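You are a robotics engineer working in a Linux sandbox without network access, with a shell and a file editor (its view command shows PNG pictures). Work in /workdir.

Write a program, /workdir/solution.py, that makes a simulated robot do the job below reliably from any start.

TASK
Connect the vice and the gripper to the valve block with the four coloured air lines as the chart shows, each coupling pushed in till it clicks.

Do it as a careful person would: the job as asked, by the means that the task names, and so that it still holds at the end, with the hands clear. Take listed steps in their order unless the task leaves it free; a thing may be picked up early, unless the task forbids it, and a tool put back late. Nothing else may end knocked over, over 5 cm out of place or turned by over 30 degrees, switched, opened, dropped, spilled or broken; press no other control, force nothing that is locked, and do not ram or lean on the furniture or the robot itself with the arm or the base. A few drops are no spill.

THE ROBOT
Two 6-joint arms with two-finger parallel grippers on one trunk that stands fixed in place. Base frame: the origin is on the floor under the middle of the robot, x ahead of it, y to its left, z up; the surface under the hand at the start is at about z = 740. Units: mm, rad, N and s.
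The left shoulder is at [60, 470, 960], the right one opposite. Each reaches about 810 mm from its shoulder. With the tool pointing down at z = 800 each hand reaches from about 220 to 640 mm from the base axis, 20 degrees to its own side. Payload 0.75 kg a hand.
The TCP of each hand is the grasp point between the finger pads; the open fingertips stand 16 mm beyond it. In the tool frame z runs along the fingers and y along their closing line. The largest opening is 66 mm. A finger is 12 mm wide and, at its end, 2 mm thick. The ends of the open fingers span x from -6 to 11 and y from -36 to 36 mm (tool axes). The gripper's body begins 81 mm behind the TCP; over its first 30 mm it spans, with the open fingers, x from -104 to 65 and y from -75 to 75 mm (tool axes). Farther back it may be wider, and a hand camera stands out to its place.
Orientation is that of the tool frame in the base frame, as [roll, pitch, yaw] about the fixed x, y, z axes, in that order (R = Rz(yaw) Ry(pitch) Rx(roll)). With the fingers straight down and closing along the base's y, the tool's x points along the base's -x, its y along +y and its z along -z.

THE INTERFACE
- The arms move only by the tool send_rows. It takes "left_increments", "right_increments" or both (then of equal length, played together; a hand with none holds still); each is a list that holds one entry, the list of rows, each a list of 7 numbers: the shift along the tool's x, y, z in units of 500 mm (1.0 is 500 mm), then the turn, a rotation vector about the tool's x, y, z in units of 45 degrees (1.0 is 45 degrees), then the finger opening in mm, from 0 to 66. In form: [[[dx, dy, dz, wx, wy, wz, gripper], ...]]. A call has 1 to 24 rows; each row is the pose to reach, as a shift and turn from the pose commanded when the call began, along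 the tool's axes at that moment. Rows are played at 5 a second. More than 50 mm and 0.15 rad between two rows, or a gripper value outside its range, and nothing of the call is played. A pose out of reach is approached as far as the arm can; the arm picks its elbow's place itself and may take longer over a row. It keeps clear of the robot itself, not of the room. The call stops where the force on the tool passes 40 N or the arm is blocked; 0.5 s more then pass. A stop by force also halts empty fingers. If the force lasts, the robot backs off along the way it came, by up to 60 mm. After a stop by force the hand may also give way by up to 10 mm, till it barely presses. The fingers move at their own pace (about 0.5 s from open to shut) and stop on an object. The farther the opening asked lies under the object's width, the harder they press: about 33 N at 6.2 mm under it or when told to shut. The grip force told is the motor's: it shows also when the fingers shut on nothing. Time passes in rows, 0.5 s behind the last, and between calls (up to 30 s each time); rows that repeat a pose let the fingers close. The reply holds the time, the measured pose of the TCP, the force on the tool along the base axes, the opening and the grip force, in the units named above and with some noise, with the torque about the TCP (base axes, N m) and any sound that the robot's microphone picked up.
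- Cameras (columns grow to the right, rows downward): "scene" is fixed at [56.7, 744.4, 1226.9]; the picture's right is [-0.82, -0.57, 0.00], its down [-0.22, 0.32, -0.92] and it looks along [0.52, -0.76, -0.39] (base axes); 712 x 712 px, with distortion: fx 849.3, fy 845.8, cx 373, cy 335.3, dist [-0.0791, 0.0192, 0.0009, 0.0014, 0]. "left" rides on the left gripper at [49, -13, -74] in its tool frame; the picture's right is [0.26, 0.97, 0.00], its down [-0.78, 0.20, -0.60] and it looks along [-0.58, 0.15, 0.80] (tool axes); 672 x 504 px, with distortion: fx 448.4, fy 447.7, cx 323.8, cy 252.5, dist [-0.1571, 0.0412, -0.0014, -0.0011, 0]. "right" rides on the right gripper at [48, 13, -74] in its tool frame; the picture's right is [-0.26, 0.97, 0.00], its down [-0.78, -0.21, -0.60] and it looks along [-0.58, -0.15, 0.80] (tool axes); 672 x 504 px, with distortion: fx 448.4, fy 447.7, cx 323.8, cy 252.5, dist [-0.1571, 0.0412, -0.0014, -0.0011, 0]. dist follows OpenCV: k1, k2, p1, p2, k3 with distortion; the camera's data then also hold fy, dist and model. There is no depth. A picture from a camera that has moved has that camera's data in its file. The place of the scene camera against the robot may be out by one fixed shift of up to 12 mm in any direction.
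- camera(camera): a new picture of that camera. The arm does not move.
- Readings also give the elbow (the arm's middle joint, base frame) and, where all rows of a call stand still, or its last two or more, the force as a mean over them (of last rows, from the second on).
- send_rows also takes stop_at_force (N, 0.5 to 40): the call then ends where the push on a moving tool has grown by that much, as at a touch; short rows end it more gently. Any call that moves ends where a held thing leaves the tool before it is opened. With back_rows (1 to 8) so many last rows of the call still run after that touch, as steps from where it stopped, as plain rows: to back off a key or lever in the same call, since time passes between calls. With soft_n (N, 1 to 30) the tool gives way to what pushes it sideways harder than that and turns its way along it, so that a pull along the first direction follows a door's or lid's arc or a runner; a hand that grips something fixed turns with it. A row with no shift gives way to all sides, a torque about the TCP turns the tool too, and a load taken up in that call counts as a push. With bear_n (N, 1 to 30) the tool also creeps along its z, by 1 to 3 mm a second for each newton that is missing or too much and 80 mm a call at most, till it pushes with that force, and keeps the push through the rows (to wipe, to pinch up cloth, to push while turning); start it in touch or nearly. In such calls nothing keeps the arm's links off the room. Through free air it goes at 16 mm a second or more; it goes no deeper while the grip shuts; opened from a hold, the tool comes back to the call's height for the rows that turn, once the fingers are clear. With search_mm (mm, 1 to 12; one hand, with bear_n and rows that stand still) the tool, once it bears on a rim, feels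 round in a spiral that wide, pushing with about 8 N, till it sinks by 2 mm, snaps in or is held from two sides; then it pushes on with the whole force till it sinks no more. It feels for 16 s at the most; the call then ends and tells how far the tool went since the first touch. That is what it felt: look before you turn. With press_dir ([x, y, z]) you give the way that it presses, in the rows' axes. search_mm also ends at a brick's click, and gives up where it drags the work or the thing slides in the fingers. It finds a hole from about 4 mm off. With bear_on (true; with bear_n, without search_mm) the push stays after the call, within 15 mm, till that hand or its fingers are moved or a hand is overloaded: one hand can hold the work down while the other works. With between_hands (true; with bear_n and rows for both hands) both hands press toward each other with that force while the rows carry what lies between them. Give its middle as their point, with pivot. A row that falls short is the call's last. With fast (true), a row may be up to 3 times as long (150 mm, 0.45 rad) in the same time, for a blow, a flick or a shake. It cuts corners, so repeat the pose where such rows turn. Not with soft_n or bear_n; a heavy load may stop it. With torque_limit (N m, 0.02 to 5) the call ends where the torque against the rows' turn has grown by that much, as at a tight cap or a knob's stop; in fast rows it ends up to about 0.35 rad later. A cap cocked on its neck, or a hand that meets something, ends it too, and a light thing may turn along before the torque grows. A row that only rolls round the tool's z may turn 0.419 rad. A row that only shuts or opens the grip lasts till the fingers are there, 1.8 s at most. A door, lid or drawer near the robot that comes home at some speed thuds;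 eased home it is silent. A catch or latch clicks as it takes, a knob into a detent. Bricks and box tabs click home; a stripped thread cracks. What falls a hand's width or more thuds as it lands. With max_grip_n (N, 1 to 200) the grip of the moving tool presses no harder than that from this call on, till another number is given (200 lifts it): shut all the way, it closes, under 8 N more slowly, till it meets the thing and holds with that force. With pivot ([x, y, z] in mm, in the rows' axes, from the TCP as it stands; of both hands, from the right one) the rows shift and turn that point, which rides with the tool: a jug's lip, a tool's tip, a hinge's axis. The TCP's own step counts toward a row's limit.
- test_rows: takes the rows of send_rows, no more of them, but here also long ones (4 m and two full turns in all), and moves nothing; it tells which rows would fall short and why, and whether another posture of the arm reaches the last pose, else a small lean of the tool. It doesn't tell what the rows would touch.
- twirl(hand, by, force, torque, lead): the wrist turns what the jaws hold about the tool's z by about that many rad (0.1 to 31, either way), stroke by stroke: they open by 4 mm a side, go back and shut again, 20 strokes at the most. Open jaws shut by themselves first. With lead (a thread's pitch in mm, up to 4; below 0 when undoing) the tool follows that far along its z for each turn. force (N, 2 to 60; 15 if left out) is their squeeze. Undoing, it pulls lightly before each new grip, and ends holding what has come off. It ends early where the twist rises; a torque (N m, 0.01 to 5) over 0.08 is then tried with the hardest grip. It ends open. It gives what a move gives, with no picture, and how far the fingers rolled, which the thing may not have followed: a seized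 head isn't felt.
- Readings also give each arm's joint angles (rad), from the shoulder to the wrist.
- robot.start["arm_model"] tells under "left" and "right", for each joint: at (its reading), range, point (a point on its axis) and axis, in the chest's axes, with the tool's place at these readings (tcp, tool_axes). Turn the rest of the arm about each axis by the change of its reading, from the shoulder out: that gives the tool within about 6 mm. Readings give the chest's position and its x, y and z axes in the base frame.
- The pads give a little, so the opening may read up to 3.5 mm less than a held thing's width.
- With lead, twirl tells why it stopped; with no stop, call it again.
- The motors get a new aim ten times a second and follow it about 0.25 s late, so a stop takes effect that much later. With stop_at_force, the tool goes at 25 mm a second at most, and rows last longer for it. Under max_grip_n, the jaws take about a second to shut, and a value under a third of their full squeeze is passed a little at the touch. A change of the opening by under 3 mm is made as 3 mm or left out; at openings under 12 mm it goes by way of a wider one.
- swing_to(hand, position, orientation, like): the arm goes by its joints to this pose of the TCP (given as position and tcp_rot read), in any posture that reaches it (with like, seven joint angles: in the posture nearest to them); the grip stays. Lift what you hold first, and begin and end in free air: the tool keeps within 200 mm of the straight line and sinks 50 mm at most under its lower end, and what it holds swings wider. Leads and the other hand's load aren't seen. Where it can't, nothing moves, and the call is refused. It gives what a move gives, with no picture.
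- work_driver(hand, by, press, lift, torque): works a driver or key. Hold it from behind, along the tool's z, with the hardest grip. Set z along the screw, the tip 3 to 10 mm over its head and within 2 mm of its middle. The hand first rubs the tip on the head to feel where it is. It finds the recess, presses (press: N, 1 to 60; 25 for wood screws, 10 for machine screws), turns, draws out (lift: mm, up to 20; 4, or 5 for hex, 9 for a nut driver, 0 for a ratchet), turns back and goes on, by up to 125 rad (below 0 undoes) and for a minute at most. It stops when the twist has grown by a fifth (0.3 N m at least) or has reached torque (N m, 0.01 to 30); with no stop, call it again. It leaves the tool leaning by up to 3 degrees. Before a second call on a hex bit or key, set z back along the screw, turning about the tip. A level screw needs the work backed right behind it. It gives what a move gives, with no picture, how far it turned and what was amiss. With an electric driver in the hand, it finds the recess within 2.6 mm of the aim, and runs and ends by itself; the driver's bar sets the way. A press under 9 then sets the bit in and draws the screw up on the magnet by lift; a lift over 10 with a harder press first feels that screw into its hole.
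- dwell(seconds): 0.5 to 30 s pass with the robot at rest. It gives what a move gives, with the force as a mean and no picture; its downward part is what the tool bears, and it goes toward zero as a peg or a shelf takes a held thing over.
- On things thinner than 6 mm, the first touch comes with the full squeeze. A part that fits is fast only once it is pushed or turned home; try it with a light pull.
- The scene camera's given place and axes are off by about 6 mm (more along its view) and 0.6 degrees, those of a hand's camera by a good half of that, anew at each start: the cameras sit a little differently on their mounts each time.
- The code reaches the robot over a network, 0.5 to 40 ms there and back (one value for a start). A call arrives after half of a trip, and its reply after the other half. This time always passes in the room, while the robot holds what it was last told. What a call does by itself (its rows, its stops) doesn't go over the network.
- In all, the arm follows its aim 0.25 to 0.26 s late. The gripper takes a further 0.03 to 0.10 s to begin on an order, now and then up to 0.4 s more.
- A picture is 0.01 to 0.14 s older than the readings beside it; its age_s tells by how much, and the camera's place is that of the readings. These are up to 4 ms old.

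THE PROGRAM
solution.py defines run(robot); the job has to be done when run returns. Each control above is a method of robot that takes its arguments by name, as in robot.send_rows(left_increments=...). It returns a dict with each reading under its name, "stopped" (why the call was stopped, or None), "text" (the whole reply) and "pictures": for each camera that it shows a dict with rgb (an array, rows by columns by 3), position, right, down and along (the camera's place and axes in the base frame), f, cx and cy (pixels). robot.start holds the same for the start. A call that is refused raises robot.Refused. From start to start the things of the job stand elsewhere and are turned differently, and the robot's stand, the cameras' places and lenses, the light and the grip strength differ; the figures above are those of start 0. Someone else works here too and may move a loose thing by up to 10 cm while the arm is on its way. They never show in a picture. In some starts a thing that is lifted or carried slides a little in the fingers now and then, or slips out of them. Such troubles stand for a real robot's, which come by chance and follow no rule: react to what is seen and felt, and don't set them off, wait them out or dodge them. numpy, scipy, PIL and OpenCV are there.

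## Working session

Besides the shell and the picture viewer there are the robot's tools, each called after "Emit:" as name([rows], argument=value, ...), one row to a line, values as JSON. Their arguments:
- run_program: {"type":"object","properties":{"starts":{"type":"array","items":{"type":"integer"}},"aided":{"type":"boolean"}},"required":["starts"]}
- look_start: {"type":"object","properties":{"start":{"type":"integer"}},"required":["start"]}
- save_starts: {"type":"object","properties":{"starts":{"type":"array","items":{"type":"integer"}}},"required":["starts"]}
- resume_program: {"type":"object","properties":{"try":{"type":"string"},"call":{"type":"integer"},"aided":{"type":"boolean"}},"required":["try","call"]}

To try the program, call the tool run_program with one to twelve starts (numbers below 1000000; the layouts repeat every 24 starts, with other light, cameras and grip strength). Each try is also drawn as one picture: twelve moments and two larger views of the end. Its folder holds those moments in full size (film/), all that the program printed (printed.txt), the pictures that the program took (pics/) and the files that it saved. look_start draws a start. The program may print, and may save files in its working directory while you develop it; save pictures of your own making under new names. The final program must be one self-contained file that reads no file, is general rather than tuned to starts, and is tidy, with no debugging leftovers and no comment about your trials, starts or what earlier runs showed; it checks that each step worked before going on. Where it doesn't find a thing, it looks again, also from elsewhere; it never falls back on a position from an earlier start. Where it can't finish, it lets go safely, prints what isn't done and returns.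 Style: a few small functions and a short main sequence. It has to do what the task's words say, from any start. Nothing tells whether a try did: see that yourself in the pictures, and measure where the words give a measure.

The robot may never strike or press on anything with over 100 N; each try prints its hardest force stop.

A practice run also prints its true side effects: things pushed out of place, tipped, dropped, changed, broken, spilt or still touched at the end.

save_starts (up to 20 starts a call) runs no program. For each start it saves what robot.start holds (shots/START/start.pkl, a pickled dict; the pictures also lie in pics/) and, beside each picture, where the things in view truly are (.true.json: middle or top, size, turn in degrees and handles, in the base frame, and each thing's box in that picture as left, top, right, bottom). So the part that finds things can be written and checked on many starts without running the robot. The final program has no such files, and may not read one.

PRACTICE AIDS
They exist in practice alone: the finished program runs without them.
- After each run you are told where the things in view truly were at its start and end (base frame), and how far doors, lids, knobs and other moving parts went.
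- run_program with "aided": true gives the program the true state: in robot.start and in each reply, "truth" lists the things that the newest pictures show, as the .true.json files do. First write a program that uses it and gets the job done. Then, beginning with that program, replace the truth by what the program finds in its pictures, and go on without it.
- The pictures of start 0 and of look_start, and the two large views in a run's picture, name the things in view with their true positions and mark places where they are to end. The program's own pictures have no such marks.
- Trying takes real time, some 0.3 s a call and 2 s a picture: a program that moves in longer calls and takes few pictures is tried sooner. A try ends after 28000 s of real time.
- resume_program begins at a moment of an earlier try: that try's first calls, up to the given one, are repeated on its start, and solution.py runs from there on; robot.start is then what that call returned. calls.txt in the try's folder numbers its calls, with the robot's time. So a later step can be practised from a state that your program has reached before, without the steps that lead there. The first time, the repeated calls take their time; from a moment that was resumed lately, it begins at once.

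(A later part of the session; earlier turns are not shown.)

```bash
cd /workdir/dev; wc -l p*.py; cat p4_job.py
```

```text
  402 p1_vision.py
  193 p2_arm.py
   94 p3_survey.py
  899 p4_job.py
    7 p9_dbg.py
 1595 total


# ---------------------------------------------------------------- room for the hand

# Boxes as (low corner, high corner): the blocks with what stands on them (row frame), the platform (base frame).
BLOCKS = [((0, 150, -43), (120, 252, 32)), ((10, 155, 32), (110, 247, 57)), ((0, -81, -43), (60, 81, 27)),
          ((12, -62, 27), (70, 62, 57)), ((0, -245, -43), (60, -157, 27)), ((12, -235, 27), (45, -167, 87))]
PLATFORM = [((-300, -600, 770), (160, 600, 833))]
BENCH_DEPTH = 275.0  # from the ports to the bench's near edge
PAD = np.array([2.5, 0.0, 8.0])  # the place between the pads that takes a coupling's axis (tool frame)
LEAN, GRIP_AT = 18.0, -6.0
LONGEST_LEVER = 515.0  # an arm cannot push firmly along a line that passes farther from its shoulder
SEATED_DEPTH, DETENT_DEPTH = TIP - HEX_FRONT, 8.0

# Where an end may be gripped: place along it, turn of the hand, cost. A cost under 1 means that it can be plugged so.
END_GRIPS = [(GRIP_AT + shift, 0, abs(shift) / 40) for shift in (0, -3, 6)] + [(-3, 180, 1.0)]
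END_GRIPS += [(along, turn, 1.0 + abs(along) / 200) for along in (19, -27, -40, -52) for turn in (0, 180)]
HOSE_GRIPS = [(0, 0, 0.0), (0, 180, 0.0)]
FINGER_PATH = np.array(list(product((-6, -2, 3, 7, 11), (-16.5, -13.5, 13.5, 16.5), (13, 8, 0, -12, -24))), float)
JAWS = np.array(list(product((-8, 2, 12), range(-12, 13, 4), (0, -8, -16, -24, -32))), float)


def hand_points(opening):
    """Points on the hand's outside (tool frame), the fingertips' corners first."""
    sections = [((-6, 11), 2, 16), ((-11, 15), 7, 0), ((-16, 20), 12, -15),
                ((-20, 24), 17, -32), ((-25, 28), 20, -48), ((-20, 22), 20, -65)]
    fingers = [(x, side * (opening / 2 + thick), z) for xs, thick, z in sections for x in xs for side in (-1, 1)]
    rail = [(x, y, -78) for x in (-20, 20) for y in (-75, -55, 55, 75)]
    cameras = [(x, y, z) for x, z in ((45, -80), (64, -74), (-70, -110), (-108, -100)) for y in (-24, 24)]
    return np.array(fingers + rail + cameras, float)


FINGERTIPS, OPEN_HAND = hand_points(SHUT_ON_HEXAGON)[:4], hand_points(WIDE)


def gap_to(boxes, points):
    low, high = np.array(boxes, float).transpose(1, 0, 2)
    return np.maximum(low - points[:, None], points[:, None] - high).max(2).min()


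def under_bench(tool, thing):
    """How far the fingertips would go under the bench, whose height is taken from the thing that lies on it."""
    return max(BENCH_Z + np.clip(thing.pos[2] - LYING_Z, -4, 1.5) - (tool @ FINGERTIPS)[:, 2].min(), 0)


def grip_pose(coupling, along=GRIP_AT, turn=0, lean=LEAN, roll=0):
    """The tool around a lying coupling or hose, with the fingertips no lower than the bench."""
    coupling = coupling.shifted(UP * (HOSE_Z - LYING_Z) * (along < TAIL - 5))
    tool = coupling @ tool_pose((along, 0, 0), turn, lean, roll) @ Pose(-PAD)
    return tool.shifted(tool.rot[:, 2] * under_bench(tool, coupling) / tool.rot[2, 2])


PLAIN_HOLD = grip_pose(Pose((0, 0, LYING_Z))).inverse() @ Pose((0, 0, LYING_Z))


def backed_off(tool, by):
    return tool @ Pose((0, 0, -by))


def at_port(port, held, depth, roll):
    """The tool's pose that holds the nipple so deep in the port."""
    return port @ Pose.of((depth - TIP, 0, 0), roll=roll) @ held.inverse()


def distance(a, b):
    return np.linalg.norm(a.pos - b.pos)


def other_than(colour):
    return [other for other in COLOURS if other != colour]


class Job:
    """What is known of the work: where the ports are, which line goes where, what is done and what was last seen."""

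    def __init__(self, arms, row, wiring):
        self.arms, self.row, self.wiring = arms, row, wiring
        self.seated, self.unheard = set(), set()  # the ports that hold a coupling, and those of them that gave no click
        self.sides, self.lanes = {}, {}  # where each line waits for its turn
        self.tried, self.views, self.last_arm = [], [], arms[0]

    def port(self, index):
        return port_of(self.row, index)

    def free_ports(self, colour):
        return [index for index in self.wiring[colour] if index not in self.seated]

    def plugged(self, colour):
        """The poses of the line's ends that sit in their ports."""
        return [self.port(index) @ Pose((-HEX_FRONT, 0, 0)) for index in self.wiring[colour] if index in self.seated]

    def tries_near(self, pose, within):
        return sum(distance(pose, other) < within for other in self.tried)

    def use(self, arm):
        """Gets the other arm out of the way, and this one into its usual posture."""
        self.last_arm = arm
        park(next(other for other in self.arms if other is not arm))
        if arm.flipped:
            park(arm)

    def room(self, tool, opening=OPEN):
        """How far the hand stays from the blocks, the seated couplings and the robot's own platform."""
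        plugs = [((-50, PORT_Y[index] - 8, -60), (0, PORT_Y[index] + 8, 8)) for index in self.seated]
        points = self.row.inverse() @ tool @ hand_points(opening)
        return min(gap_to(BLOCKS + plugs, points), gap_to(PLATFORM, tool @ OPEN_HAND) - 11)

    def roll_for(self, arm, index, held=None):
        """The least roll about the port's axis with which the arm can plug it, or None."""
        margin = 8 if held else 14
        if abs((self.port(index).inverse() @ arm.shoulder)[1]) > LONGEST_LEVER:
            return None
        for roll in -arm.sign * np.arange(0, 43 if held else 37, 6):
            tool = at_port(self.port(index), held or PLAIN_HOLD, 7, roll)
            if arm.reaches(tool, margin) and self.room(tool) > 2:
                return roll
        return None

    def grips(self, arm, thing, places=END_GRIPS):
        """The arm's ways to take a lying thing, as (cost, tool pose, whether it can be plugged so)."""
        found = []
        for (along, turn, cost), lean, roll in product(places, (LEAN, 10, 25), (0, -12, 12, -24, 24)):
            tool = grip_pose(thing, along, turn, lean, roll)
            in_reach = arm.reaches(tool, 4) and arm.reaches(tool.shifted(UP * 100))
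            if in_reach and min(self.room(tool), self.room(tool, 0)) > 6:
                extra = abs(lean - LEAN) / 50 + abs(roll) / 100 + 0.3 * ramp(arm.bend(tool), 10, 2)
                found.append((cost + extra + 0.4 * self.tries_near(tool, 7), tool, cost < 1))
        return found


# ---------------------------------------------------------------- looking over the bench

# Places from which a hand looks down on the bench: back, aside, up, heading, lean (row frame, left arm's signs).
OVERVIEWS = [(185, 250, 280, -88, -24), (185, 420, 280, -88, -24), (240, 150, 230, -50, -20), (130, 320, 260, -15, -20)]
MAP_STEP = 2.5


def overviews(job):
    """Takes one overview after another, with the last used arm first, and yields each."""
    job.views = []
    for back, aside, up, heading, lean in OVERVIEWS:
        for arm in sorted(job.arms, key=lambda arm: arm is not job.last_arm):
            poses = [station_pose(job.row, arm, back, aside + more, up, heading, lean) for more in (0, 40, 80)]
            for pose in [pose for pose in poses if arm.reaches(pose)][:1]:
                job.use(arm)
                rise_to(arm, pose, WIDE)
                job.views.append(with_bare(arm.look(), 6))
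                yield job.views[-1][0]


def look_all_over(job):
    """Renews the overviews of both halves of the bench."""
    list(islice(overviews(job), 4))
    [trace("pic", "map", view, [], []) for view, _ in job.views]  #DBG


def line_map(job, colour):
    """Where the overviews show a line on the bench: all its points, and poses along its bare hose."""
    xs, ys = np.arange(-BENCH_DEPTH - 20, -8, MAP_STEP), np.arange(-640, 640, MAP_STEP)
    grid = job.row @ np.stack(np.meshgrid(xs, ys, [HOSE_Z - PORT_Z], indexing="ij"), -1)[:, :, 0]
    views = [view for view, _ in job.views]
    steepness = np.array([unit(view.camera.pos - grid)[..., 2] * (view.sample(view.val, grid) > 0.3) for view in views])
    paints = np.array([view.sample(view.paint[colour], grid) for view in views])
    sides = np.sign([[(job.row.inverse() @ view.camera.pos)[1:2]] for view in views])
    # A raised hose vanishes where the left and the right pictures meet, so that seam is tried in two places.
    choices = [(steepness + bias * sides).argmax(0) for bias in (-0.1, 0.1)]
    mask = max(((np.choose(choice, paints) > 0.5) & (steepness.max(0) > 0.6) for choice in choices), key=np.sum)
    labels, _ = ndimage.label(ndimage.binary_dilation(mask, iterations=3))
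    mask &= np.bincount(labels[mask], minlength=labels.max() + 1)[labels] > 60
    points, hose = grid[mask], []
    for point in points[::6]:
        around = points[np.linalg.norm(points - point, axis=1) < 17]
        spreads, axes = np.linalg.eigh(np.cov(around[:, :2].T)) if len(around) > 14 else (None, None)
        if axes is not None and spreads[0] < 9 and spreads[1] > 55:
            hose.append(Pose.of(around.mean(0), heading_of(axes[:, 1])))
    return points, hose


def loose_couplings(job, view, colour, middle, radius):
    """The couplings around a point that are neither plugged nor part of the blocks or chart, as (pose, likeness)."""
    def is_loose(pose):
        x, y, _ = job.row.inverse() @ pose.pos
        ray = unit(pose.pos - view.camera.pos)
        on_plug = any(np.linalg.norm(np.cross(end.pos - view.camera.pos, ray)) < 16 for end in job.plugged(colour))
        return x < (-8 if abs(y) < 260 else 90) and ray[2] < -0.5 and not on_plug
    found = level_couplings(view, colour, middle, radius)
    return [(pose, score) for pose, score in found if score > 0.6 and is_loose(pose)]


def has_outline(view, colour, pose, score):
    """Whether the picture's edges bear out a likeness. It takes more for yellow, whose hose is as yellow as brass."""
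    _, share = fit_outline(view, pose, lambda trial: coupling_outline(view, colour, trial), (3, 3, 3, 10, 4, 4), (4, 2))
    return score + share > (1.52 if colour == "yellow" else 1.28)


def find_ends(job, colour):
    """The line's loose ends. Looks from more places until it is sure of them all."""
    wanted, seen, ends = len(job.free_ports(colour)), [], []
    for view in overviews(job):
        found = loose_couplings(job, view, colour, np.r_[view.camera.pos[:2], LYING_Z], 330)
        found = [(pose, score) for pose, score in found if has_outline(view, colour, pose, score)]
        trace("pic", "over", view, [f[0] for f in found], [], [(p.pos.round().tolist(), round(p.heading), round(float(s), 2)) for p, s in found])  #DBG
        seen += [(score - 0.08 * job.tries_near(pose, 9), pose) for pose, score in found]
        ends = []
        for score, pose in sorted(seen, key=lambda item: -item[0]):
            is_new = all(np.any(np.abs(other.inverse() @ pose.pos) > (36, 14, 50)) for _, other in ends)
            if is_new and len(ends) < wanted:
                ends.append((score, pose))
        if len(ends) == wanted and ends[-1][0] > 0.84 - 0.03 * len(job.views):
            break
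    return [pose for _, pose in ends]


# ---------------------------------------------------------------- taking and laying down

def see_lying(view, colour, guesses):
    """The exact pose of a lying or propped coupling, from the guess that fits the picture best, or None."""
    fits, shifts = [], (np.arange(-6, 7, 2), np.arange(-4.5, 5, 1.5), (-4, 0, 4))
    for guess in guesses:
        likeliest, _ = best_nearby(view, colour, guess, *shifts, headings=(-6, 0, 6), pitches=(-14, 0, 14))
        for start in (likeliest, guess):
            if all(share < 0.9 for _, share in fits):
                fits.append(fit_coupling(view, colour, start, (3, 3, 4, 10, 6, 4)))
    trace("pic", "lying", view, [f[0] for f in fits], [], *[x for f in fits for x in f])  #DBG
    pose, share = max(fits, key=lambda fit: fit[1], default=(None, 0))
    if share < 0.55:
        return None
    pitch = -np.degrees(np.arcsin(pose.axis[2]))
    return Pose.of(pose.pos, pose.heading, pitch if abs(pitch) > 5 else 0)


def viewpoint(job, arm, guess):
    """The tool's pose for a close look at a lying coupling, or None if the arm cannot work there."""
    grips = job.grips(arm, guess)
    if not grips:
        return None
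    heading = min(grips, key=lambda grip: grip[0])[1].heading + 180
    stances = product((95, 120, 150), (0, -15, 15), ((45, 8), (20, -5), (0, -15), (60, 20)))
    tools = (tool_pose(Pose.of(guess.pos, heading) @ (-back, 0, up), heading, lean, roll)
             for up, roll, (back, lean) in stances)
    return next((tool for tool in tools if arm.reaches(tool) and job.room(tool, WIDE) > 10), None)


def inspect(job, arm, colour, guess):
    """Brings the hand's camera close over a coupling. Returns the picture and the coupling's exact pose, or None."""
    tool = viewpoint(job, arm, guess)
    if not arm.move(tool.shifted(UP * 30), tool):
        return None, None
    view = arm.look()
    found = [seen for lift in (0, 15, 30) for seen in loose_couplings(job, view, colour, guess.pos + UP * lift, 60)]
    found.sort(key=lambda seen: np.linalg.norm((seen[0].pos - guess.pos)[:2]) / 150 - seen[1])
    return view, see_lying(view, colour, [pose for pose, _ in found[:2]] + [guess])


def hindrance(views, tool, foreign):
    """The cost of a grip for lines that the fingers would land on, and for a foreign one between the jaws."""
    caught = np.mean(foreign * crowding(views, tool @ JAWS))
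    return 8 * crowding(views, tool @ FINGER_PATH).mean() + 3 * ramp(caught, 0.012, 0.05) + 2 * caught


def best_grip(job, arm, colour, view, coupling):
    """The least hindered grip on an end, as (cost, tool pose, whether it can be plugged so)."""
    views, brass = job.views + [with_bare(view, 1)], [hull_of(view, coupling, part) for part in (NIPPLE, FERRULE)]
    options = []
    for cost, tool, fit_to_plug in job.grips(arm, coupling):
        pixels = view.project(tool @ JAWS)
        off_brass = np.all([depth_inside(hull, pixels) < -5 for hull in brass], 0)
        foreign = read_layer(view.painted(other_than(colour)), pixels) * off_brass
        options.append((cost + hindrance(views, tool, foreign), tool, fit_to_plug))
    return min(options, key=lambda option: option[0], default=(np.inf, None, False))


def descend(arm, stages):
    """Goes down by stages of (pose, force that means a touch) and eases off at a touch. Tells whether it could."""
    for pose, touch in stages:
        if not arm.move(pose, pace=6):
            return False
        if arm.force[2] > touch:
            arm.move(backed_off(arm.pose, 0.8))
            break
    return True


def close_on(arm, tool, bare_hose=False):
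    """Goes down to a grip and shuts the fingers. Tells whether they hold something of a line's size."""
    if not descend(arm, [(backed_off(tool, gap), touch) for gap, touch in ((10, 9), (4, 9), (2.5, 9), (1, 6))]):
        return False
    slope = abs(tool.rot[2, 1])
< truncated lines 296-572 >
...or an end that is hemmed in or hidden."""
    look_all_over(job)
    points, hose = line_map(job, colour)
    if not hose:
        return False
    anchor, points = next(iter(job.plugged(colour)), job.row).pos, points[::3]
    end = end.pos if end else points[lengths_from(anchor, points, np.inf).argmax()]
    nearest = cdist([spot.pos for spot in hose], points).argmin(1)
    rests, leashes = (dict(zip(hose, lengths_from(start, points, 2)[nearest])) for start in (end, anchor))

    def cost_of(place):
        trail = np.linspace(place, (place + end) / 2, 12)[:, None] + lathe([(0, 0), (0, 20)], 6)[:, [1, 2, 0]]
        cost = abs(np.linalg.norm(place - end) - 220) / 200 - 0.4 * unit(end - place) @ job.row.axis
        return cost + 8 * crowding(job.views, trail, other_than(colour)).mean() + 0.5 * job.tries_near(Pose(place), 60)

    def way_to(place):
        def way_of(spot):
            goal = Pose.of(place, spot.heading + heading_of(end - place) - heading_of(end - spot.pos))
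            return [spot.shifted(UP * 110), goal.shifted(UP * 110), goal.shifted(UP * 10)]
        return way_of
    places = [job.row @ (-back, y, HOSE_Z - PORT_Z) for back, y in product((100, 150, 200), range(-450, 451, 50))]
    places = sorted((place for place in places if 150 < np.linalg.norm(place - anchor) < 400), key=cost_of)
    trace("BRING", end, places[0])  #DBG
    for place in places[:12]:
        leash = 50 + max(np.linalg.norm(place - anchor), 200) if job.plugged(colour) else 0
        spots = [spot for spot in hose if rests[spot] > 35 and leashes[spot] > leash]
        if haul(job, colour, spots, lambda spot: abs(rests[spot] - 70) / 100, way_to(place)):
            job.tried.append(Pose(place))
            return True
    return False


def reel_in(job, colour):
    """Draws up the end of a plugged line that hangs over the edge, by lifting its hose high over the port."""
    points, hose = line_map(job, colour)
    if not len(over_edge(job, points, 25)):
        return False
    tail = job.plugged(colour)[0] @ (TAIL, 0, 0)
    toward = np.sign(job.port(job.free_ports(colour)[0]).pos[1] - tail[1])

    def arc(side, ahead):
        def way_of(spot):
            leash = 0.92 * np.linalg.norm(spot.pos - tail)
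            stages = [((-1, 0.2, 1), 15), ((ahead, 0.3, 1), 30), ((0, 1, 0.7), 15), ((-0.2, 1, 0), 0)]
            places = [tail + leash * job.row.rot @ unit(np.multiply(way, (1, side, 1))) for way, _ in stages]
            tilts = [Pose.of(roll=-side * tilt).rot for _, tilt in stages]
            return [spot.shifted(UP * 50)] + [Pose(place, tilt @ spot.rot) for place, tilt in zip(places, tilts)]
        return way_of
    trace("REEL", colour, tail, toward)  #DBG
    return any(haul(job, colour, hose, lambda spot: -np.linalg.norm(spot.pos - tail) / 20, arc(side, ahead))
               for ahead, side in product((0.35, 0.15, -0.05, -0.25), (toward, -toward)))


# ---------------------------------------------------------------- plugging

# A cocked coupling jams, so it is pushed at several small tilts: force, pitch, heading.
ROCKING = [(20, -1.5, 0), (21, -3, 0), (21, 1, 1.5), (22, -1, 0), (23, -3, 0), (22, 1, -1.5), (24, -1, 0), (25, -3, 0)]


def see_held(arm, view, colour, held):
    """The held coupling's pose in the tool frame, or None if it is not seen or sits too near the fingertips."""
    spread, shifts = (3, 2, 3, 15, 6, 2), (np.arange(-12, 12.1, 1.5), (-2, 0, 2), np.arange(-6, 6.1, 1.5))
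    pose, share = fit_coupling(view, colour, arm.pose @ held, spread)
    if share < 0.85:
        guess, _ = best_nearby(view, colour, arm.pose @ held, *shifts, pitches=range(-24, 25, 6))
        pose, share = max((pose, share), fit_coupling(view, colour, guess, spread), key=lambda fit: fit[1])
    seen = arm.pose.inverse() @ pose
    trace("pic", "held", view, [pose], [], seen, share)  #DBG
    at_pads = seen.pos + seen.axis * (PAD[0] - seen.pos[0]) / seen.axis[0]
    if share < 0.55 or at_pads[2] > 18.3:
        return None
    across = unit(np.cross(np.cross(seen.axis, (0, 1, 0)), seen.axis))
    return Pose(seen.pos, np.c_[seen.axis, across, np.cross(seen.axis, across)])


def see_port(view, port, coupling):
    """The port's pose, corrected by its ring as seen past the held coupling."""
    hidden, spread = [hull_of(view, coupling, part) for part in (NIPPLE, HEXAGON)], (3, 3, 3, 0.1, 0.1, 0.1)
    seen, share = fit_outline(view, port, lambda trial: ring_outline(view, trial, [0], hidden), spread, (12, 6, 3, 2))
    trace("pic", "ring", view, [coupling], [seen], seen.pos - port.pos, share)  #DBG
    return seen if share > 0.45 else port


def tip_in(port, arm, held):
    """Where the nipple's tip is in the port's frame."""
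    return port.inverse() @ (arm.pose @ held @ (TIP, 0, 0))


def feel_in(arm, port, held):
    """Presses lightly along the port's axis. Tells whether the nipple went into the hole."""
    for force in (5, 10, 14, 16):
        arm.press(arm.pose @ held.pos, port.axis, force)
        depth = tip_in(port, arm, held)[0]
        trace("tip", force, tip_in(port, arm, held))  #DBG
        trace("truth", arm, port)  #DBG
        if arm.clicked or (force > 12 and depth > 5):
            return True
        if force > 8 and depth < 2.5:
            break
    arm.ease()
    return False


def push_home(arm, port, held, more, rocking=ROCKING):
    """Pushes firmly and rocks the coupling a little about its nipple, until it clicks or slides in the fingers."""
    start, nipple = arm.pose, arm.pose @ held @ (TIP - 4, 0, 0)
    for force, pitch, heading in rocking:
        if arm.clicked or arm.width < 5.8 or (arm.pose.pos - start.pos) @ port.axis > 8:
            break
        pivot = arm.pose @ held @ (TIP - 4, 0, 0)
        rocked = Pose.of(nipple + port.axis * ((pivot - nipple) @ port.axis), heading, pitch) @ start.shifted(-nipple)
        arm.press(pivot, port.axis, force + more, rocked)
        trace("tip", 'push', f"{force + more}/{pitch}/{heading}", tip_in(port, arm, held))  #DBG
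        trace("truth", arm, port)  #DBG
    arm.ease()


def insert(job, arm, colour, index, held):
    """Steers the held coupling into a port. Returns the poses of both as seen, and whether it went in."""
    port = job.port(index)
    for attempt in range(4):
        roll = job.roll_for(arm, index, held)
        if roll is None:
            break
        start = at_port(port, held, -45, roll)
        arm.move(*[start.shifted(UP * 60)] * (attempt == 0), start, at_port(port, held, -32, roll), pace=20)
        view = arm.look()
        seen = see_held(arm, view, colour, held) if arm.width > 10 else None
        held = seen or held
        roll = job.roll_for(arm, index, held)
        if not seen or roll is None:
            break
        port = see_port(view, port, arm.pose @ held)
        for depth in (-20, -11, -5, 0, 3):
            aside = port.rot @ (tip_in(port, arm, held) * (0, 0.3, 0.3)) * (depth > -10)
            arm.move(at_port(port, held, depth, roll).shifted(aside), pace=5)
            trace("tip", tip_in(port, arm, held))  #DBG
            if depth == -11:
                port = see_port(arm.look(), port, arm.pose @ held)
        if arm.width > 10 and feel_in(arm, port, held):
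            return port, held, True
        arm.move(arm.pose.shifted(-12 * port.axis), pace=5)
    return port, held, False


def take_ferrule(arm, port):
    """Shifts the grip on a half-inserted coupling to behind its hexagon, past which the fingers cannot slide."""
    coupling = port @ Pose((DETENT_DEPTH - TIP, 0, 0))
    for along in (-24, -20, -16):
        tool = Pose(coupling @ (along, 0, 0), arm.pose.rot) @ Pose(-PAD)
        arm.grip(OPEN - 4)
        arm.move(tool.shifted(-6 * port.axis), pace=6)
        arm.move(tool, pace=3)
        arm.grip(0)
        trace("regrip", arm.width)  #DBG
        if arm.width > 7:
            break
    return arm.pose.inverse() @ coupling


def drive_home(arm, port, held):
    """Pushes a half-inserted coupling until it clicks, with a new grip and more force each time."""
    push_home(arm, port, held, 0)
    for more in (2, 4, 6):
        if not arm.clicked and arm.width > 2:
            push_home(arm, port, take_ferrule(arm, port), more)


def plug(job, arm, colour, index, held):
    """Takes the held coupling to its port and pushes it in until it clicks, or else lays it down again."""
    arm.clicked = False
    port, held, entered = insert(job, arm, colour, index, held)
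    if entered:
        drive_home(arm, port, held)
        let_go(arm)
        job.seated.add(index)
    elif arm.width > 2:
        arm.move(arm.pose.shifted(-20 * port.axis), arm.pose.shifted(UP * 60 - 20 * port.axis), pace=10)
        put_down(job, arm, colour, index, held)
    else:
        let_go(arm)
    trace("PLUG", colour, PORTS[index], arm.clicked)  #DBG
    if arm.clicked:
        job.tried = []
    elif entered:
        job.unheard.add(index)
        confirm(job, index)


def confirm(job, index):
    """Takes a coupling in its port once more and pushes it home. If it has come out, it counts as loose."""
    port = job.port(index)
    arm = min(job.arms, key=lambda arm: distance(Pose(arm.shoulder), port))
    roll = job.roll_for(arm, index)
    trace("CONFIRM", arm.side, PORTS[index], roll)  #DBG
    if roll is None:
        return
    tool = at_port(port, PLAIN_HOLD, DETENT_DEPTH if index in job.unheard else SEATED_DEPTH - 2, roll)
    job.use(arm)
    arm.clicked = False
    rise_to(arm, backed_off(tool, 60), OPEN)
    if arm.move(backed_off(tool, 22), pace=15):
        close_on(arm, tool)
    if arm.width < 10:
        job.seated.remove(index)
    elif arm.width < 19 and index in job.unheard:
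        drive_home(arm, port, PLAIN_HOLD)
    elif arm.width < 19:
        push_home(arm, port, PLAIN_HOLD, 0, ROCKING[:4])
    if arm.clicked or index not in job.seated:
        job.unheard.discard(index)
    let_go(arm)


def confirm_all(job):
    for arm in job.arms:
        arm.popped = False
    for index in sorted(job.seated):
        confirm(job, index)


# ---------------------------------------------------------------- the job

def pairings(job, colour, ends):
    """Which end should go to which port, as (cost, end, port), so that the hose keeps its bend and drags least."""
    ports = job.free_ports(colour)
    if len(ports) == 2 and len(ends) == 2 and distance(*ends) > 120:
        ends = sorted(ends, key=lambda end: -end.pos[1])
        return [(distance(job.port(port), other) / 300, end, port) for end, other, port in zip(ends, ends[::-1], ports)]
    found = []
    for end, other in zip(ends, ends[::-1]):
        ways = {port: abs(job.port(port).pos[1] - (end.pos[1] + other.pos[1]) / 2) for port in ports}
        for port in ports:
            crossed = ((other.inverse() @ end.pos)[1] > 0) != (port == ports[0])
            found.append(((max(ways.values()) - ways[port]) / 100 + 0.8 * crossed, end, port))
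    return found


def next_move(job, colour):
    """The (arm, end, port) to work on next, or None if no end can be found and reached."""
    options, ends = [], find_ends(job, colour)
    if len(ends) < 2 and not job.plugged(colour) and make_room(job, colour, []):
        ends = find_ends(job, colour)
    for (cost, end, index), arm in product(pairings(job, colour, ends), job.arms):
        if viewpoint(job, arm, end):
            cost += min(grip[0] for grip in job.grips(arm, end)) + 0.9 * (job.roll_for(arm, index) is None)
            cost += 0.6 * job.tries_near(end, 9) + arm.stretch(grip_pose(end)) / 1000
            options.append((cost, (arm, end, index)))
    return min(options, key=lambda option: option[0], default=(0, None))[1]


def work_on(job, colour, arm, end, index):
    """Takes an end and plugs it, or moves it to where that can be done next. Tells whether it got anywhere."""
    trace("WORK", arm.side, colour, end, PORTS[index], job.roll_for(arm, index))  #DBG
    job.use(arm)
    view, coupling = inspect(job, arm, colour, end)
    cost, tool, fit_to_plug = best_grip(job, arm, colour, view, coupling) if coupling else (0, None, False)
    trace("grip", cost, fit_to_plug, tool and tool.inverse() @ coupling)  #DBG
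    job.tried += [end, tool] if tool else [end]
    if cost > 2.4 + 0.07 * len(job.tried):
        return bring_out(job, colour, coupling)
    if not coupling:
        return False
    held, fit_to_plug = pick(arm, colour, coupling, tool, fit_to_plug)
    if fit_to_plug and job.roll_for(arm, index, held) is not None:
        plug(job, arm, colour, index, held)
    elif held:
        put_down(job, arm, colour, index, held)
    else:
        let_go(arm)
    return held is not None


def rearrange(job, colour):
    """Moves a line by its hose, when no end of it can be found or taken. Tells whether there was a way to."""
    if job.plugged(colour):
        return bring_out(job, colour) or reel_in(job, colour)
    look_all_over(job)
    return pull_aside(job, colour, COLOURS, anyhow=True)


def connect_line(job, colour):
    """Works on a line until both ends are in."""
    job.last_arm, job.tried, misses = job.arms[int(job.sides[colour] < 0)], [], 0
    for _ in range(16):
        if not job.free_ports(colour):
            break
        trace("state", job, colour)  #DBG
        move = next_move(job, colour) if misses < 2 else None
        if move:
            misses = 0 if work_on(job, colour, *move) else misses + 1
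        elif rearrange(job, colour) or misses:
            misses = 0
        else:
            break
        if any(arm.popped for arm in job.arms):
            confirm_all(job)
    job.views = []


def connect_all(job):
    """Connects line after line, then makes sure of each coupling, and goes round again for any that is missing."""
    order = plan(job)
    trace("order", order)  #DBG
    trace("ORDER", order, job.lanes)  #DBG
    for _ in range(3):
        for turn, colour in enumerate(order):
            if job.free_ports(colour):
                make_room(job, colour, [other for other in order[turn + 1:] if not job.plugged(other)])
                connect_line(job, colour)
                trace("state", job, None)  #DBG
        confirm_all(job)
        if len(job.seated - job.unheard) == len(PORTS):
            break


def run(robot):
    arms, job = [Arm(robot, "left"), Arm(robot, "right")], None
    try:
        row = survey(arms)
        wiring = row and read_wiring(arms, row)
        if wiring:
            job = Job(arms, row, wiring)
            trace("state", job, None)  #DBG
            connect_all(job)
        else:
            print("The ports or the chart could not be made out.")
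    except robot.Refused as refusal:
        print(f"A move was refused: {refusal}")
        for arm in arms:
            let_go(arm)
    for arm in arms:
        park(arm)
    missing = [name for index, name in enumerate(PORTS) if not job or index not in job.seated - job.unheard]
    print("Not connected: " + ", ".join(missing) if missing else "All eight couplings clicked home.")
```

```bash
cd /workdir/dev; cat p3_survey.py; cat mk.sh mkfinal.sh mkx.sh resume.py resume.txt
```

```text
# ---------------------------------------------------------------- survey

# Places from which an arm looks at the ports: back, aside, up, heading, lean, roll (row frame, left arm's signs).
STATIONS = [(140, 0, 110, 0, 10, -10), (130, 200, 100, 0, 15, 0), (90, 230, 30, -30, 25, 10), (90, 150, 30, 40, 15, 0),
            (75, 40, 25, 0, 20, -30), (90, 70, 35, -40, 15, -5)]
CHART_STATIONS = [(230, 180, 280, -26, 12), (230, 140, 250, -10, 20), (230, 140, 250, -32, 20), (200, 60, 190, -7, 70)]
FIRST_LOOKS = [(330, 170), (290, 120), (370, 220)]  # before the row is known: ahead, aside (base frame)
SAFE_Z = BENCH_Z + 125


def station_pose(row, arm, back, aside, up, heading, lean, roll=0):
    """The tool's pose at a place in the row's frame, mirrored for the right arm."""
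    return tool_pose(row @ (-back, aside * arm.sign, up), row.heading + heading * arm.sign, lean, roll * arm.sign)


def calibrate(arms, sightings, row):
    """Finds the row's place and each arm's joint and camera errors that best explain all sightings of the row."""
    spread = np.r_[np.radians([1.2, 0.8, 0.8, 3, 2, 3]), 2.5, 2.5, 3]

    def misfit(x):
        place = Pose.of((*row.pos[:2] + x[:2], PORT_Z), row.heading + x[2])
        for arm, errors in zip(arms, x[3:].reshape(2, 9) * spread):
            arm.bias, arm.camera_shift = errors[:6], errors[6:]
        gaps = [x[3:], place.heading / 3]
        for arm, joints, seen, middle in sightings:
            camera = arm.kinematics(joints + arm.bias)[0] @ arm.mount.shifted(arm.camera_shift)
            gap = (place @ Pose((0, middle, 0))).twist_to(camera @ seen)
            noise = np.r_[[np.linalg.norm(seen.pos) / 130] * 3, np.radians([0.7, 1.5, 0.7])]
            gaps.append(2 * forgiving(gap / noise, 2))
        return np.hstack(gaps), place
    fit = least_squares(lambda x: misfit(x)[0], np.zeros(21), ftol=1e-4, max_nfev=25)
    trace("cal", np.round(fit.x[3:].reshape(2, 9) * spread * ([57.3] * 6 + [1] * 3), 1).tolist(), misfit(fit.x)[1], fit.cost)  #DBG
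    return misfit(fit.x)[1]


def rise_to(arm, target, opening):
    """Goes up, clear of everything, and then to the target, where the fingers have this opening."""
    if arm.pose.pos[2] < SAFE_Z - 10:
        arm.move(arm.pose.shifted(UP * (SAFE_Z - arm.pose.pos[2])))
    arm.opening = opening
    return arm.move(target)


def park(arm):
    home = tool_pose((290, 380 * arm.sign, 1010), -40 * arm.sign, 0)
    if np.linalg.norm(arm.pose.pos - home.pos) > 20:
        rise_to(arm, home, WIDE)
    if arm.flipped:
        arm.unflip(home)


def survey(arms):
    """Looks at the ports from afar and then from near. Returns the row's pose, or None."""
    row, sightings = Pose((500, 0, PORT_Z)), []

    def sight(arm, pose, doubt):
        arm.move(pose)
        view = arm.look()
        found = find_row(view, row, doubt)
        trace("pic", "row", view, [], [found[0] @ Pose((0, y - found[1], 0)) for y in PORT_Y] if found else [], *(found or []))  #DBG
        if found:
            sightings.append((arm, arm.joints, view.camera.inverse() @ found[0], found[1]))
        return found

    for arm in arms:
        if not any(sight(arm, tool_pose((x, y * arm.sign, 970), 0, 0), 100) for x, y in FIRST_LOOKS):
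            return None
        park(arm)
    row = calibrate(arms, sightings, row)
    for arm in arms:
        for station in STATIONS:
            pose = station_pose(row, arm, *station)
            if arm.reaches(pose) and sight(arm, pose, 12):
                row = calibrate(arms, sightings, row)
        park(arm)
    return row


def read_wiring(arms, row):
    """Looks at the chart from one place after another until it can be read."""
    for station in CHART_STATIONS:
        for arm in arms:
            pose = station_pose(row, arm, *station)
            if arm.reaches(pose):
                arm.move(pose)
                view = arm.look()
                wiring = read_chart(view, row)
                trace("pic", "chart", view, [], [], wiring)  #DBG
                park(arm)
                if wiring:
                    return wiring
    return None
#!/bin/bash
cd /workdir && cat dev/p1_vision.py dev/p2_arm.py dev/p3_survey.py dev/p4_job.py dev/p9_dbg.py > solution.py && python3 -m py_compile solution.py && wc -l solution.py
#!/bin/bash
cd /workdir && cat dev/p1_vision.py dev/p2_arm.py dev/p3_survey.py dev/p4_job.py | grep -v '#DBG' > ${1:-solution.py} && python3 -m py_compile ${1:-solution.py} && wc -l ${1:-solution.py}
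#!/bin/bash
cd /workdir && cat dev/p1_vision.py dev/p2_arm.py dev/p3_survey.py dev/p4_job.py dev/p9_dbg.py $1 > solution.py && python3 -m py_compile solution.py && wc -l solution.py


def run(robot):
    import pickle, sys
    sys.path.insert(0, '/workdir/dev')
    import tracer
    table = eval(open('/workdir/dev/resume.txt').read())
    if isinstance(table, dict): table = table[min(table, key=lambda t: abs(t - robot.start['t']))]
    st = pickle.load(open(table, 'rb'))
    tracer.CALLS[0] = st['call']; tracer.ORDER[:] = st['order']
    arms = [Arm(robot, "left"), Arm(robot, "right")]
    for arm, d in zip(arms, st['arms']): arm.__dict__.update(d)
    job = Job(arms, Pose(*st['row']), st['wiring'])
    job.seated, job.last_arm = st['seated'], arms[st['last']]
    order = st['order']
    if order and isinstance(order[0], tuple):
        job.sides = dict(order); order = [c for c, _ in order]; job.lanes = dict(zip(order, (180, 180, 80, 80)))
    elif order:
        job.sides, job.lanes, job.unheard = st['sides'], st['lanes'], st['unheard']
    else:
        order = plan(job)
    trace("order", order)
    for turn, colour in enumerate(order * 2):
        if job.free_ports(colour):
            if colour != st['colour']:
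                make_room(job, colour, [other for other in order[turn + 1:] if not job.plugged(other)])
            connect_line(job, colour)
    for arm in arms:
        park(arm)
    print('missing', [name for index, name in enumerate(PORTS) if index not in job.seated - job.unheard])
{927.4: '/workdir/runs/048_start240/state/511.pkl', 1233.1: '/workdir/runs/045_start132/state/642.pkl'}
```

```bash
cd /workdir/dev; sed -n 290,580p p4_job.py
```

```text
        arm.grip(SHUT_ON_HEXAGON - 2)
        descend(arm, [(arm.pose.shifted(-UP * slope * (OPEN - arm.opening) / 2), 7)])
    arm.grip(0)
    trace("gripped", arm.width, arm.grasp, 0)  #DBG
    return 2 < arm.width < 19


def carry(arm, lifting, onward=()):
    """Lifts what the hand holds and takes it on. If it hangs fast, it is put back. Tells whether it arrived."""
    start = arm.pose
    if arm.move(*lifting, pace=15) and arm.force[2] > -12 and (not onward or arm.move(*onward, pace=15)):
        return arm.width > 2
    trace("FAST", arm.force, arm.width)  #DBG
    if arm.width > 2:
        arm.move(*lifting[::-1], start.shifted(UP * 4), pace=15)
    return False


def pick(arm, colour, coupling, tool, fit_to_plug):
    """Takes a line's end and lifts it. Returns the coupling's pose in the tool frame and whether it is fit to plug."""
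    held, arm.opening = tool.inverse() @ coupling, OPEN
    arm.move(backed_off(tool, 45).shifted(UP * 40), backed_off(tool, 45), backed_off(tool, 22), pace=15)
    if fit_to_plug:
        coupling = see_lying(arm.look(), colour, [coupling])
        if not coupling:
            return None, False
        tool = coupling @ held.inverse()
        tool = tool.shifted(UP * under_bench(tool, coupling))
    if not close_on(arm, tool, bare_hose=(coupling.inverse() @ tool @ PAD)[0] < TAIL - 5):
        return None, False
    held = arm.pose.inverse() @ coupling
    fit_to_plug &= 12 < arm.width < 17
    lifted = carry(arm, [backed_off(arm.pose, 25), backed_off(arm.pose, 25).shifted(UP * 65)])
    return (held, fit_to_plug) if lifted else (None, False)


def let_go(arm):
    """Opens the fingers a little and draws them back."""
    arm.grip(OPEN)
    arm.move(backed_off(arm.pose, 45), pace=15)


def shed(arm):
    """Lets go over the open bench, with the fingers wide apart, so that a bent hose cannot stay wedged between them."""
    arm.grip(OPEN)
    arm.move(backed_off(arm.pose, 15), pace=15)
    arm.grip(WIDE - 12)
    arm.move(backed_off(arm.pose, 30), pace=15)


def lay_down(arm, tool):
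    """Lowers what the hand holds at the tool's place until the fingertips are just over the bench, and lets go."""
    tool = tool.shifted(UP * (BENCH_Z + 4 - (tool @ FINGERTIPS)[:, 2].min()))
    if arm.move(tool.shifted(UP * 70), pace=20):
        arm.move(tool.shifted(UP * 15), tool, pace=12)
    shed(arm)


def strain(arms, spot):
    """The cost of a coupling's place for being near or beyond the end of these arms' reach."""
    able = [arm for arm in arms if arm.reaches(grip_pose(spot), -30)]
    stretch = min((arm.stretch(grip_pose(spot, roll=-12 * arm.sign)) for arm in able), default=675)
    return max(0, stretch - 535) / 50


def put_down(job, arm, colour, index, held):
    """Lays the held end on a bare spot from where an arm can take it to its port."""
    here = arm.pose @ held
    takers = [taker for taker in job.arms if job.roll_for(taker, index) is not None]
    lanes = [PORT_Y[port] for port in job.wiring[colour] if port != index]
    patch = np.array(list(product(range(-60, 41, 8), range(-28, 29, 7), (-4, 10, 24))), float)
    options = []
    headings = (0, -20, 20, -40, 40, -65, 65, -90, 90, -135, 135)
    for back, y, heading in product(range(70, 191, 20), range(-360, 361, 20), headings):
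        spot = job.row @ Pose.of((-back, y, LYING_Z + 1 - PORT_Z), heading)
        cost = abs(heading) / 150 + distance(spot, here) / 600 + abs(y - PORT_Y[index]) / 600 + abs(back - 110) / 300
        cost += 2 * any(distance(spot, end) > 380 for end in job.plugged(colour))
        cost += sum(max(0, 1 - abs(y - lane) / 70) for lane in lanes)
        options.append((cost, spot))
    best = (np.inf, arm.pose)
    for cost, spot in sorted(options, key=lambda option: option[0]):
        if cost >= best[0]:
            break
        for tool in (spot @ Pose.of(roll=roll) @ held.inverse() for roll in (0, -20 * arm.sign)):
            if arm.reaches(tool.shifted(UP * 60), 5) and job.room(tool) > 8:
                total = cost + strain(takers, spot) + 10 * crowding(job.views, spot @ patch, other_than(colour)).mean()
                total += 0.3 * job.tries_near(spot, 40)
                total += 0.8 * (abs(arm.wrist_heading(tool) - arm.wrist_heading(arm.pose)) > 180)
                best = min(best, (total, tool), key=lambda option: option[0])
                break
    trace("put", best[0], best[1] @ held)  #DBG
    lay_down(arm, best[1])


def take_hose(arm, colour, spot, tool):
    """Looks closely at a spot of a hose, centres the fingers on it and shuts them. Tells whether they hold it."""
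    above = backed_off(tool, 45)
    if not (rise_to(arm, above.shifted(UP * 70), OPEN) and arm.move(above, pace=15)):
        return False
    view, asides = arm.look(), np.arange(-20, 20.1)
    probes = spot @ np.array([[(x, aside + y, 0) for x in (-4, 0, 4) for y in (-3, -1, 1, 3)] for aside in asides])
    scores = view.sample(view.paint[colour], probes).mean(1) - np.abs(asides) / 100
    trace("pic", "hose", view, [], [], asides[scores.argmax()], scores.max())  #DBG
    tool = tool.shifted(spot.rot[:, 1] * asides[scores.argmax()])
    return scores.max() > 0.15 and arm.move(backed_off(tool, 22), pace=15) and close_on(arm, tool, bare_hose=True)


def haul(job, colour, hose, cost_of, way_of):
    """Takes a hose at the cheapest clear spot and carries that spot along a way. Tells whether it found such a spot."""
    best = (np.inf, None, None, None, None)
    for spot in sorted(hose, key=cost_of)[:60]:
        if cost_of(spot) >= best[0]:
            break
        on_bench = (job.row.inverse() @ spot.pos)[0] > 12 - BENCH_DEPTH
        for arm in job.arms if on_bench else []:
            for cost, tool, _ in sorted(job.grips(arm, spot, HOSE_GRIPS), key=lambda grip: grip[0])[:6]:
                way = [pose @ spot.inverse() @ tool for pose in way_of(spot)]
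                foreign = crowding(job.views, tool @ JAWS, other_than(colour))
                cost += cost_of(spot) + 0.5 * job.tries_near(tool, 25) + hindrance(job.views, tool, foreign)
                if cost < best[0] and arm.follows(tool, *way, way[-1].shifted(UP * 70)) and job.room(way[-1]) > 6:
                    best = (cost, arm, spot, tool, way)
    _, arm, spot, tool, way = best
    trace("HAUL", best[0], arm and arm.side, tool, way and len(way), way and way[-1])  #DBG
    if not arm:
        return False
    job.use(arm)
    job.tried.append(tool)
    if take_hose(arm, colour, spot, tool) and carry(arm, way[:1], way[1:]):
        shed(arm)
    else:
        let_go(arm)
    return True


# ---------------------------------------------------------------- making room

CLEAR_OF_PORTS = 240.0  # lines that wait for their turn lie farther aside than this (row frame)
LANE_WIDTH = 100.0  # two of them lie side by side on each half of the bench
CRAMPED_X = 235.0  # ends that lie nearer to the robot than this are hard to take (base frame)
HALF_LINE = 270.0
TILT = 40.0  # how far the hand rolls along with a line that swings down


def ends_of(job, points, side):
    """Where a waiting line's ends are: at those of its points that lie farthest from its side of the bench."""
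    asides = side * (job.row.inverse() @ points)[:, 1]
    return points[asides < asides.min() + 50].mean(0)


def outer_lane(job):
    """How far from the ports the outer of two waiting lines is to lie."""
    return min(180.0, job.row.pos[0] - CRAMPED_X - 65)


def plan(job):
    """Notes where each line is to wait. Returns their order: first the one that goes farthest across the bench."""
    look_all_over(job)
    backs = {}
    for colour in COLOURS:
        points = line_map(job, colour)[0]
        points = points if len(points) else job.row @ [(-BENCH_DEPTH, 1, 0)]
        job.sides[colour] = np.sign((job.row.inverse() @ points)[:, 1].mean())
        backs[colour] = -(job.row.inverse() @ ends_of(job, points, job.sides[colour]))[0]
    for colour, side in job.sides.items():
        outer = any(job.sides[other] == side and backs[other] < backs[colour] for other in COLOURS)
        job.lanes[colour] = outer_lane(job) - (0 if outer else LANE_WIDTH)
    ys = {colour: np.array([job.port(index).pos[1] for index in job.wiring[colour]]) for colour in COLOURS}
    return sorted(COLOURS, key=lambda colour: min(job.sides[colour] * ys[colour]))


def landing(job, colour, taken):
    """The place (back, aside) for a line's ends that is near its lane and leaves it clear of the taken points."""
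    backs, asides, _ = (job.row.inverse() @ taken * (-1, job.sides[colour], 0)).T

    def cost(place):
        covered = (np.abs(backs - place[0]) < 62) & (asides > place[1] - 45)
        return covered.sum() / 40 + abs(place[0] - job.lanes[colour]) / 100 + place[1] / 60
    return min(product(np.linspace(45, outer_lane(job), 5), (290, 340)), key=cost)


def over_edge(job, points, margin=2):
    return points[(job.row.inverse() @ points)[:, 0] < margin - BENCH_DEPTH]


def crosses(points, others):
    """Whether some of another line's points lie well within a line's outline."""
    outline = cv2.convexHull(points[:, :2].astype(np.float32))
    return sum(cv2.pointPolygonTest(outline, point[:2], True) > 10 for point in others) > 10


def pull_in(job, colour):
    """Swings a line whose bend juts over the bench's edge about its ends, onto the bench. Tells whether it had to."""
    (points, hose), side = line_map(job, colour), job.sides[colour]
    jutting = over_edge(job, points)
    if not len(jutting) or np.ptp(jutting[:, 1]) < 45:
        return False
    ends = ends_of(job, points, side)
    x, y, _ = job.row.inverse() @ ends
    trace("PULLIN", colour, ends, jutting.mean(0))  #DBG

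    def swinging(spot):
        aside = np.sqrt(max(np.sum((spot.pos - ends) ** 2) - (x + 170) ** 2, 0))
        place = job.row @ (-170, y + side * aside, HOSE_Z - PORT_Z)
        goal = Pose.of(place, spot.heading + heading_of(place - ends) - heading_of(spot.pos - ends))
        return [spot.shifted(UP * 25), goal.shifted(UP * 25), goal.shifted(UP * 10)]

    def cost_of(spot):
        return cdist([spot.pos], jutting).min() / 50 - np.linalg.norm(spot.pos - ends) / 60
    return haul(job, colour, hose, cost_of, swinging)


def pull_aside(job, colour, staying, anyhow=False):
    """Moves a line by its bend, clear of the others, the edge and the stretch before the ports. Tells whether it did.

    A line that dangles, or crosses a loose one and may be caught in it, is peeled off the bench and carried hanging."""
    (points, hose), side = line_map(job, colour), job.sides[colour]
    if not hose:
        return False
    others = {other: line_map(job, other)[0] for other in other_than(colour)}
    crossing = [other for other in others if crosses(points, others[other])]
    in_the_way = (side * (job.row.inverse() @ points)[:, 1]).min() < CLEAR_OF_PORTS
    ends, dangles = ends_of(job, points, side), len(over_edge(job, points)) > 0
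    if not (anyhow or dangles or ends[0] < CRAMPED_X or (in_the_way and colour not in staying)):
        return False
    back, aside = landing(job, colour, np.vstack([others[other] for other in staying if other != colour]))
    top = 400 if dangles else 320
    bend = min(max(np.linalg.norm(spot.pos - ends) for spot in hose), HALF_LINE)
    trace("ASIDE", colour, crossing, back, aside, bend, dangles)  #DBG

    def in_lane(spot, share, height):
        outward = min(aside + share * np.linalg.norm(spot.pos - ends), 610)
        place = job.row @ (-back, side * outward, HOSE_Z + height - PORT_Z)
        return Pose.of(place, spot.heading + 90 * side - heading_of(spot.pos - ends))

    def dragging(spot):
        return [spot.shifted(UP * 25), in_lane(spot, 1, 25), in_lane(spot, 1, 10)]

    def hanging(spot):
        rising = [(0.05, 100), (0.2, 220), (0.33, top)]
        sinking = [(0.1, top), (0.1, top - 50), (0.45, 210), (0.75, 130), (1, 35), (1.1, 10)]
        way = [spot.shifted((ends - spot.pos) * share + UP * height) for share, height in rising]
        way += [in_lane(spot, share, height) for share, height in sinking]
        tilts = [Pose.of(roll=side * TILT * ramp(pose.pos[2] - HOSE_Z, 10, 250)) for pose in way]
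        return [Pose(pose.pos, tilt.rot @ pose.rot) for pose, tilt in zip(way, tilts)]

    def cost_of(spot):
        return abs(bend - np.linalg.norm(spot.pos - ends)) / 40
    may_hang = (dangles or crossing) and not any(job.plugged(other) for other in crossing)
    return any(haul(job, colour, hose, cost_of, way) for way in ([hanging, dragging] if may_hang else [dragging]))


def make_room(job, first, waiting):
    """Gets the loose lines wholly onto the bench and the waiting ones aside, to be laid over the finished ones later.

    Tells whether it had to move any."""
    for turn in range(4):
        staying, moved = [colour for colour in COLOURS if colour not in waiting], False
        for colour in sorted(waiting, key=job.lanes.get) + [first] * (not job.plugged(first)):
            if len(job.views) < 4:
                look_all_over(job)
            if pull_in(job, colour) or pull_aside(job, colour, staying):
                moved, job.views = True, []
            staying.append(colour)
        if not moved:
            break
    return turn > 0


def lengths_from(start, points, gap_cost):
    """How far each of a line's points is from the start, along the line. A gap counts up to gap_cost times more."""
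    hops = cdist(points, points)
    return dijkstra(hops * (1 + np.minimum((hops / 25) ** 4, gap_cost)), indices=cdist([start], points).argmin())


def bring_out(job, colour, end=None):
    """Takes a hose near its loose end and drags that to a clear place, for an end that is hemmed in or hidden."""
    look_all_over(job)
    points, hose = line_map(job, colour)
    if not hose:
        return False
    anchor, points = next(iter(job.plugged(colour)), job.row).pos, points[::3]
    end = end.pos if end else points[lengths_from(anchor, points, np.inf).argmax()]
    nearest = cdist([spot.pos for spot in hose], points).argmin(1)
    rests, leashes = (dict(zip(hose, lengths_from(start, points, 2)[nearest])) for start in (end, anchor))

    def cost_of(place):
        trail = np.linspace(place, (place + end) / 2, 12)[:, None] + lathe([(0, 0), (0, 20)], 6)[:, [1, 2, 0]]
        cost = abs(np.linalg.norm(place - end) - 220) / 200 - 0.4 * unit(end - place) @ job.row.axis
        return cost + 8 * crowding(job.views, trail, other_than(colour)).mean() + 0.5 * job.tries_near(Pose(place), 60)

    def way_to(place):
```

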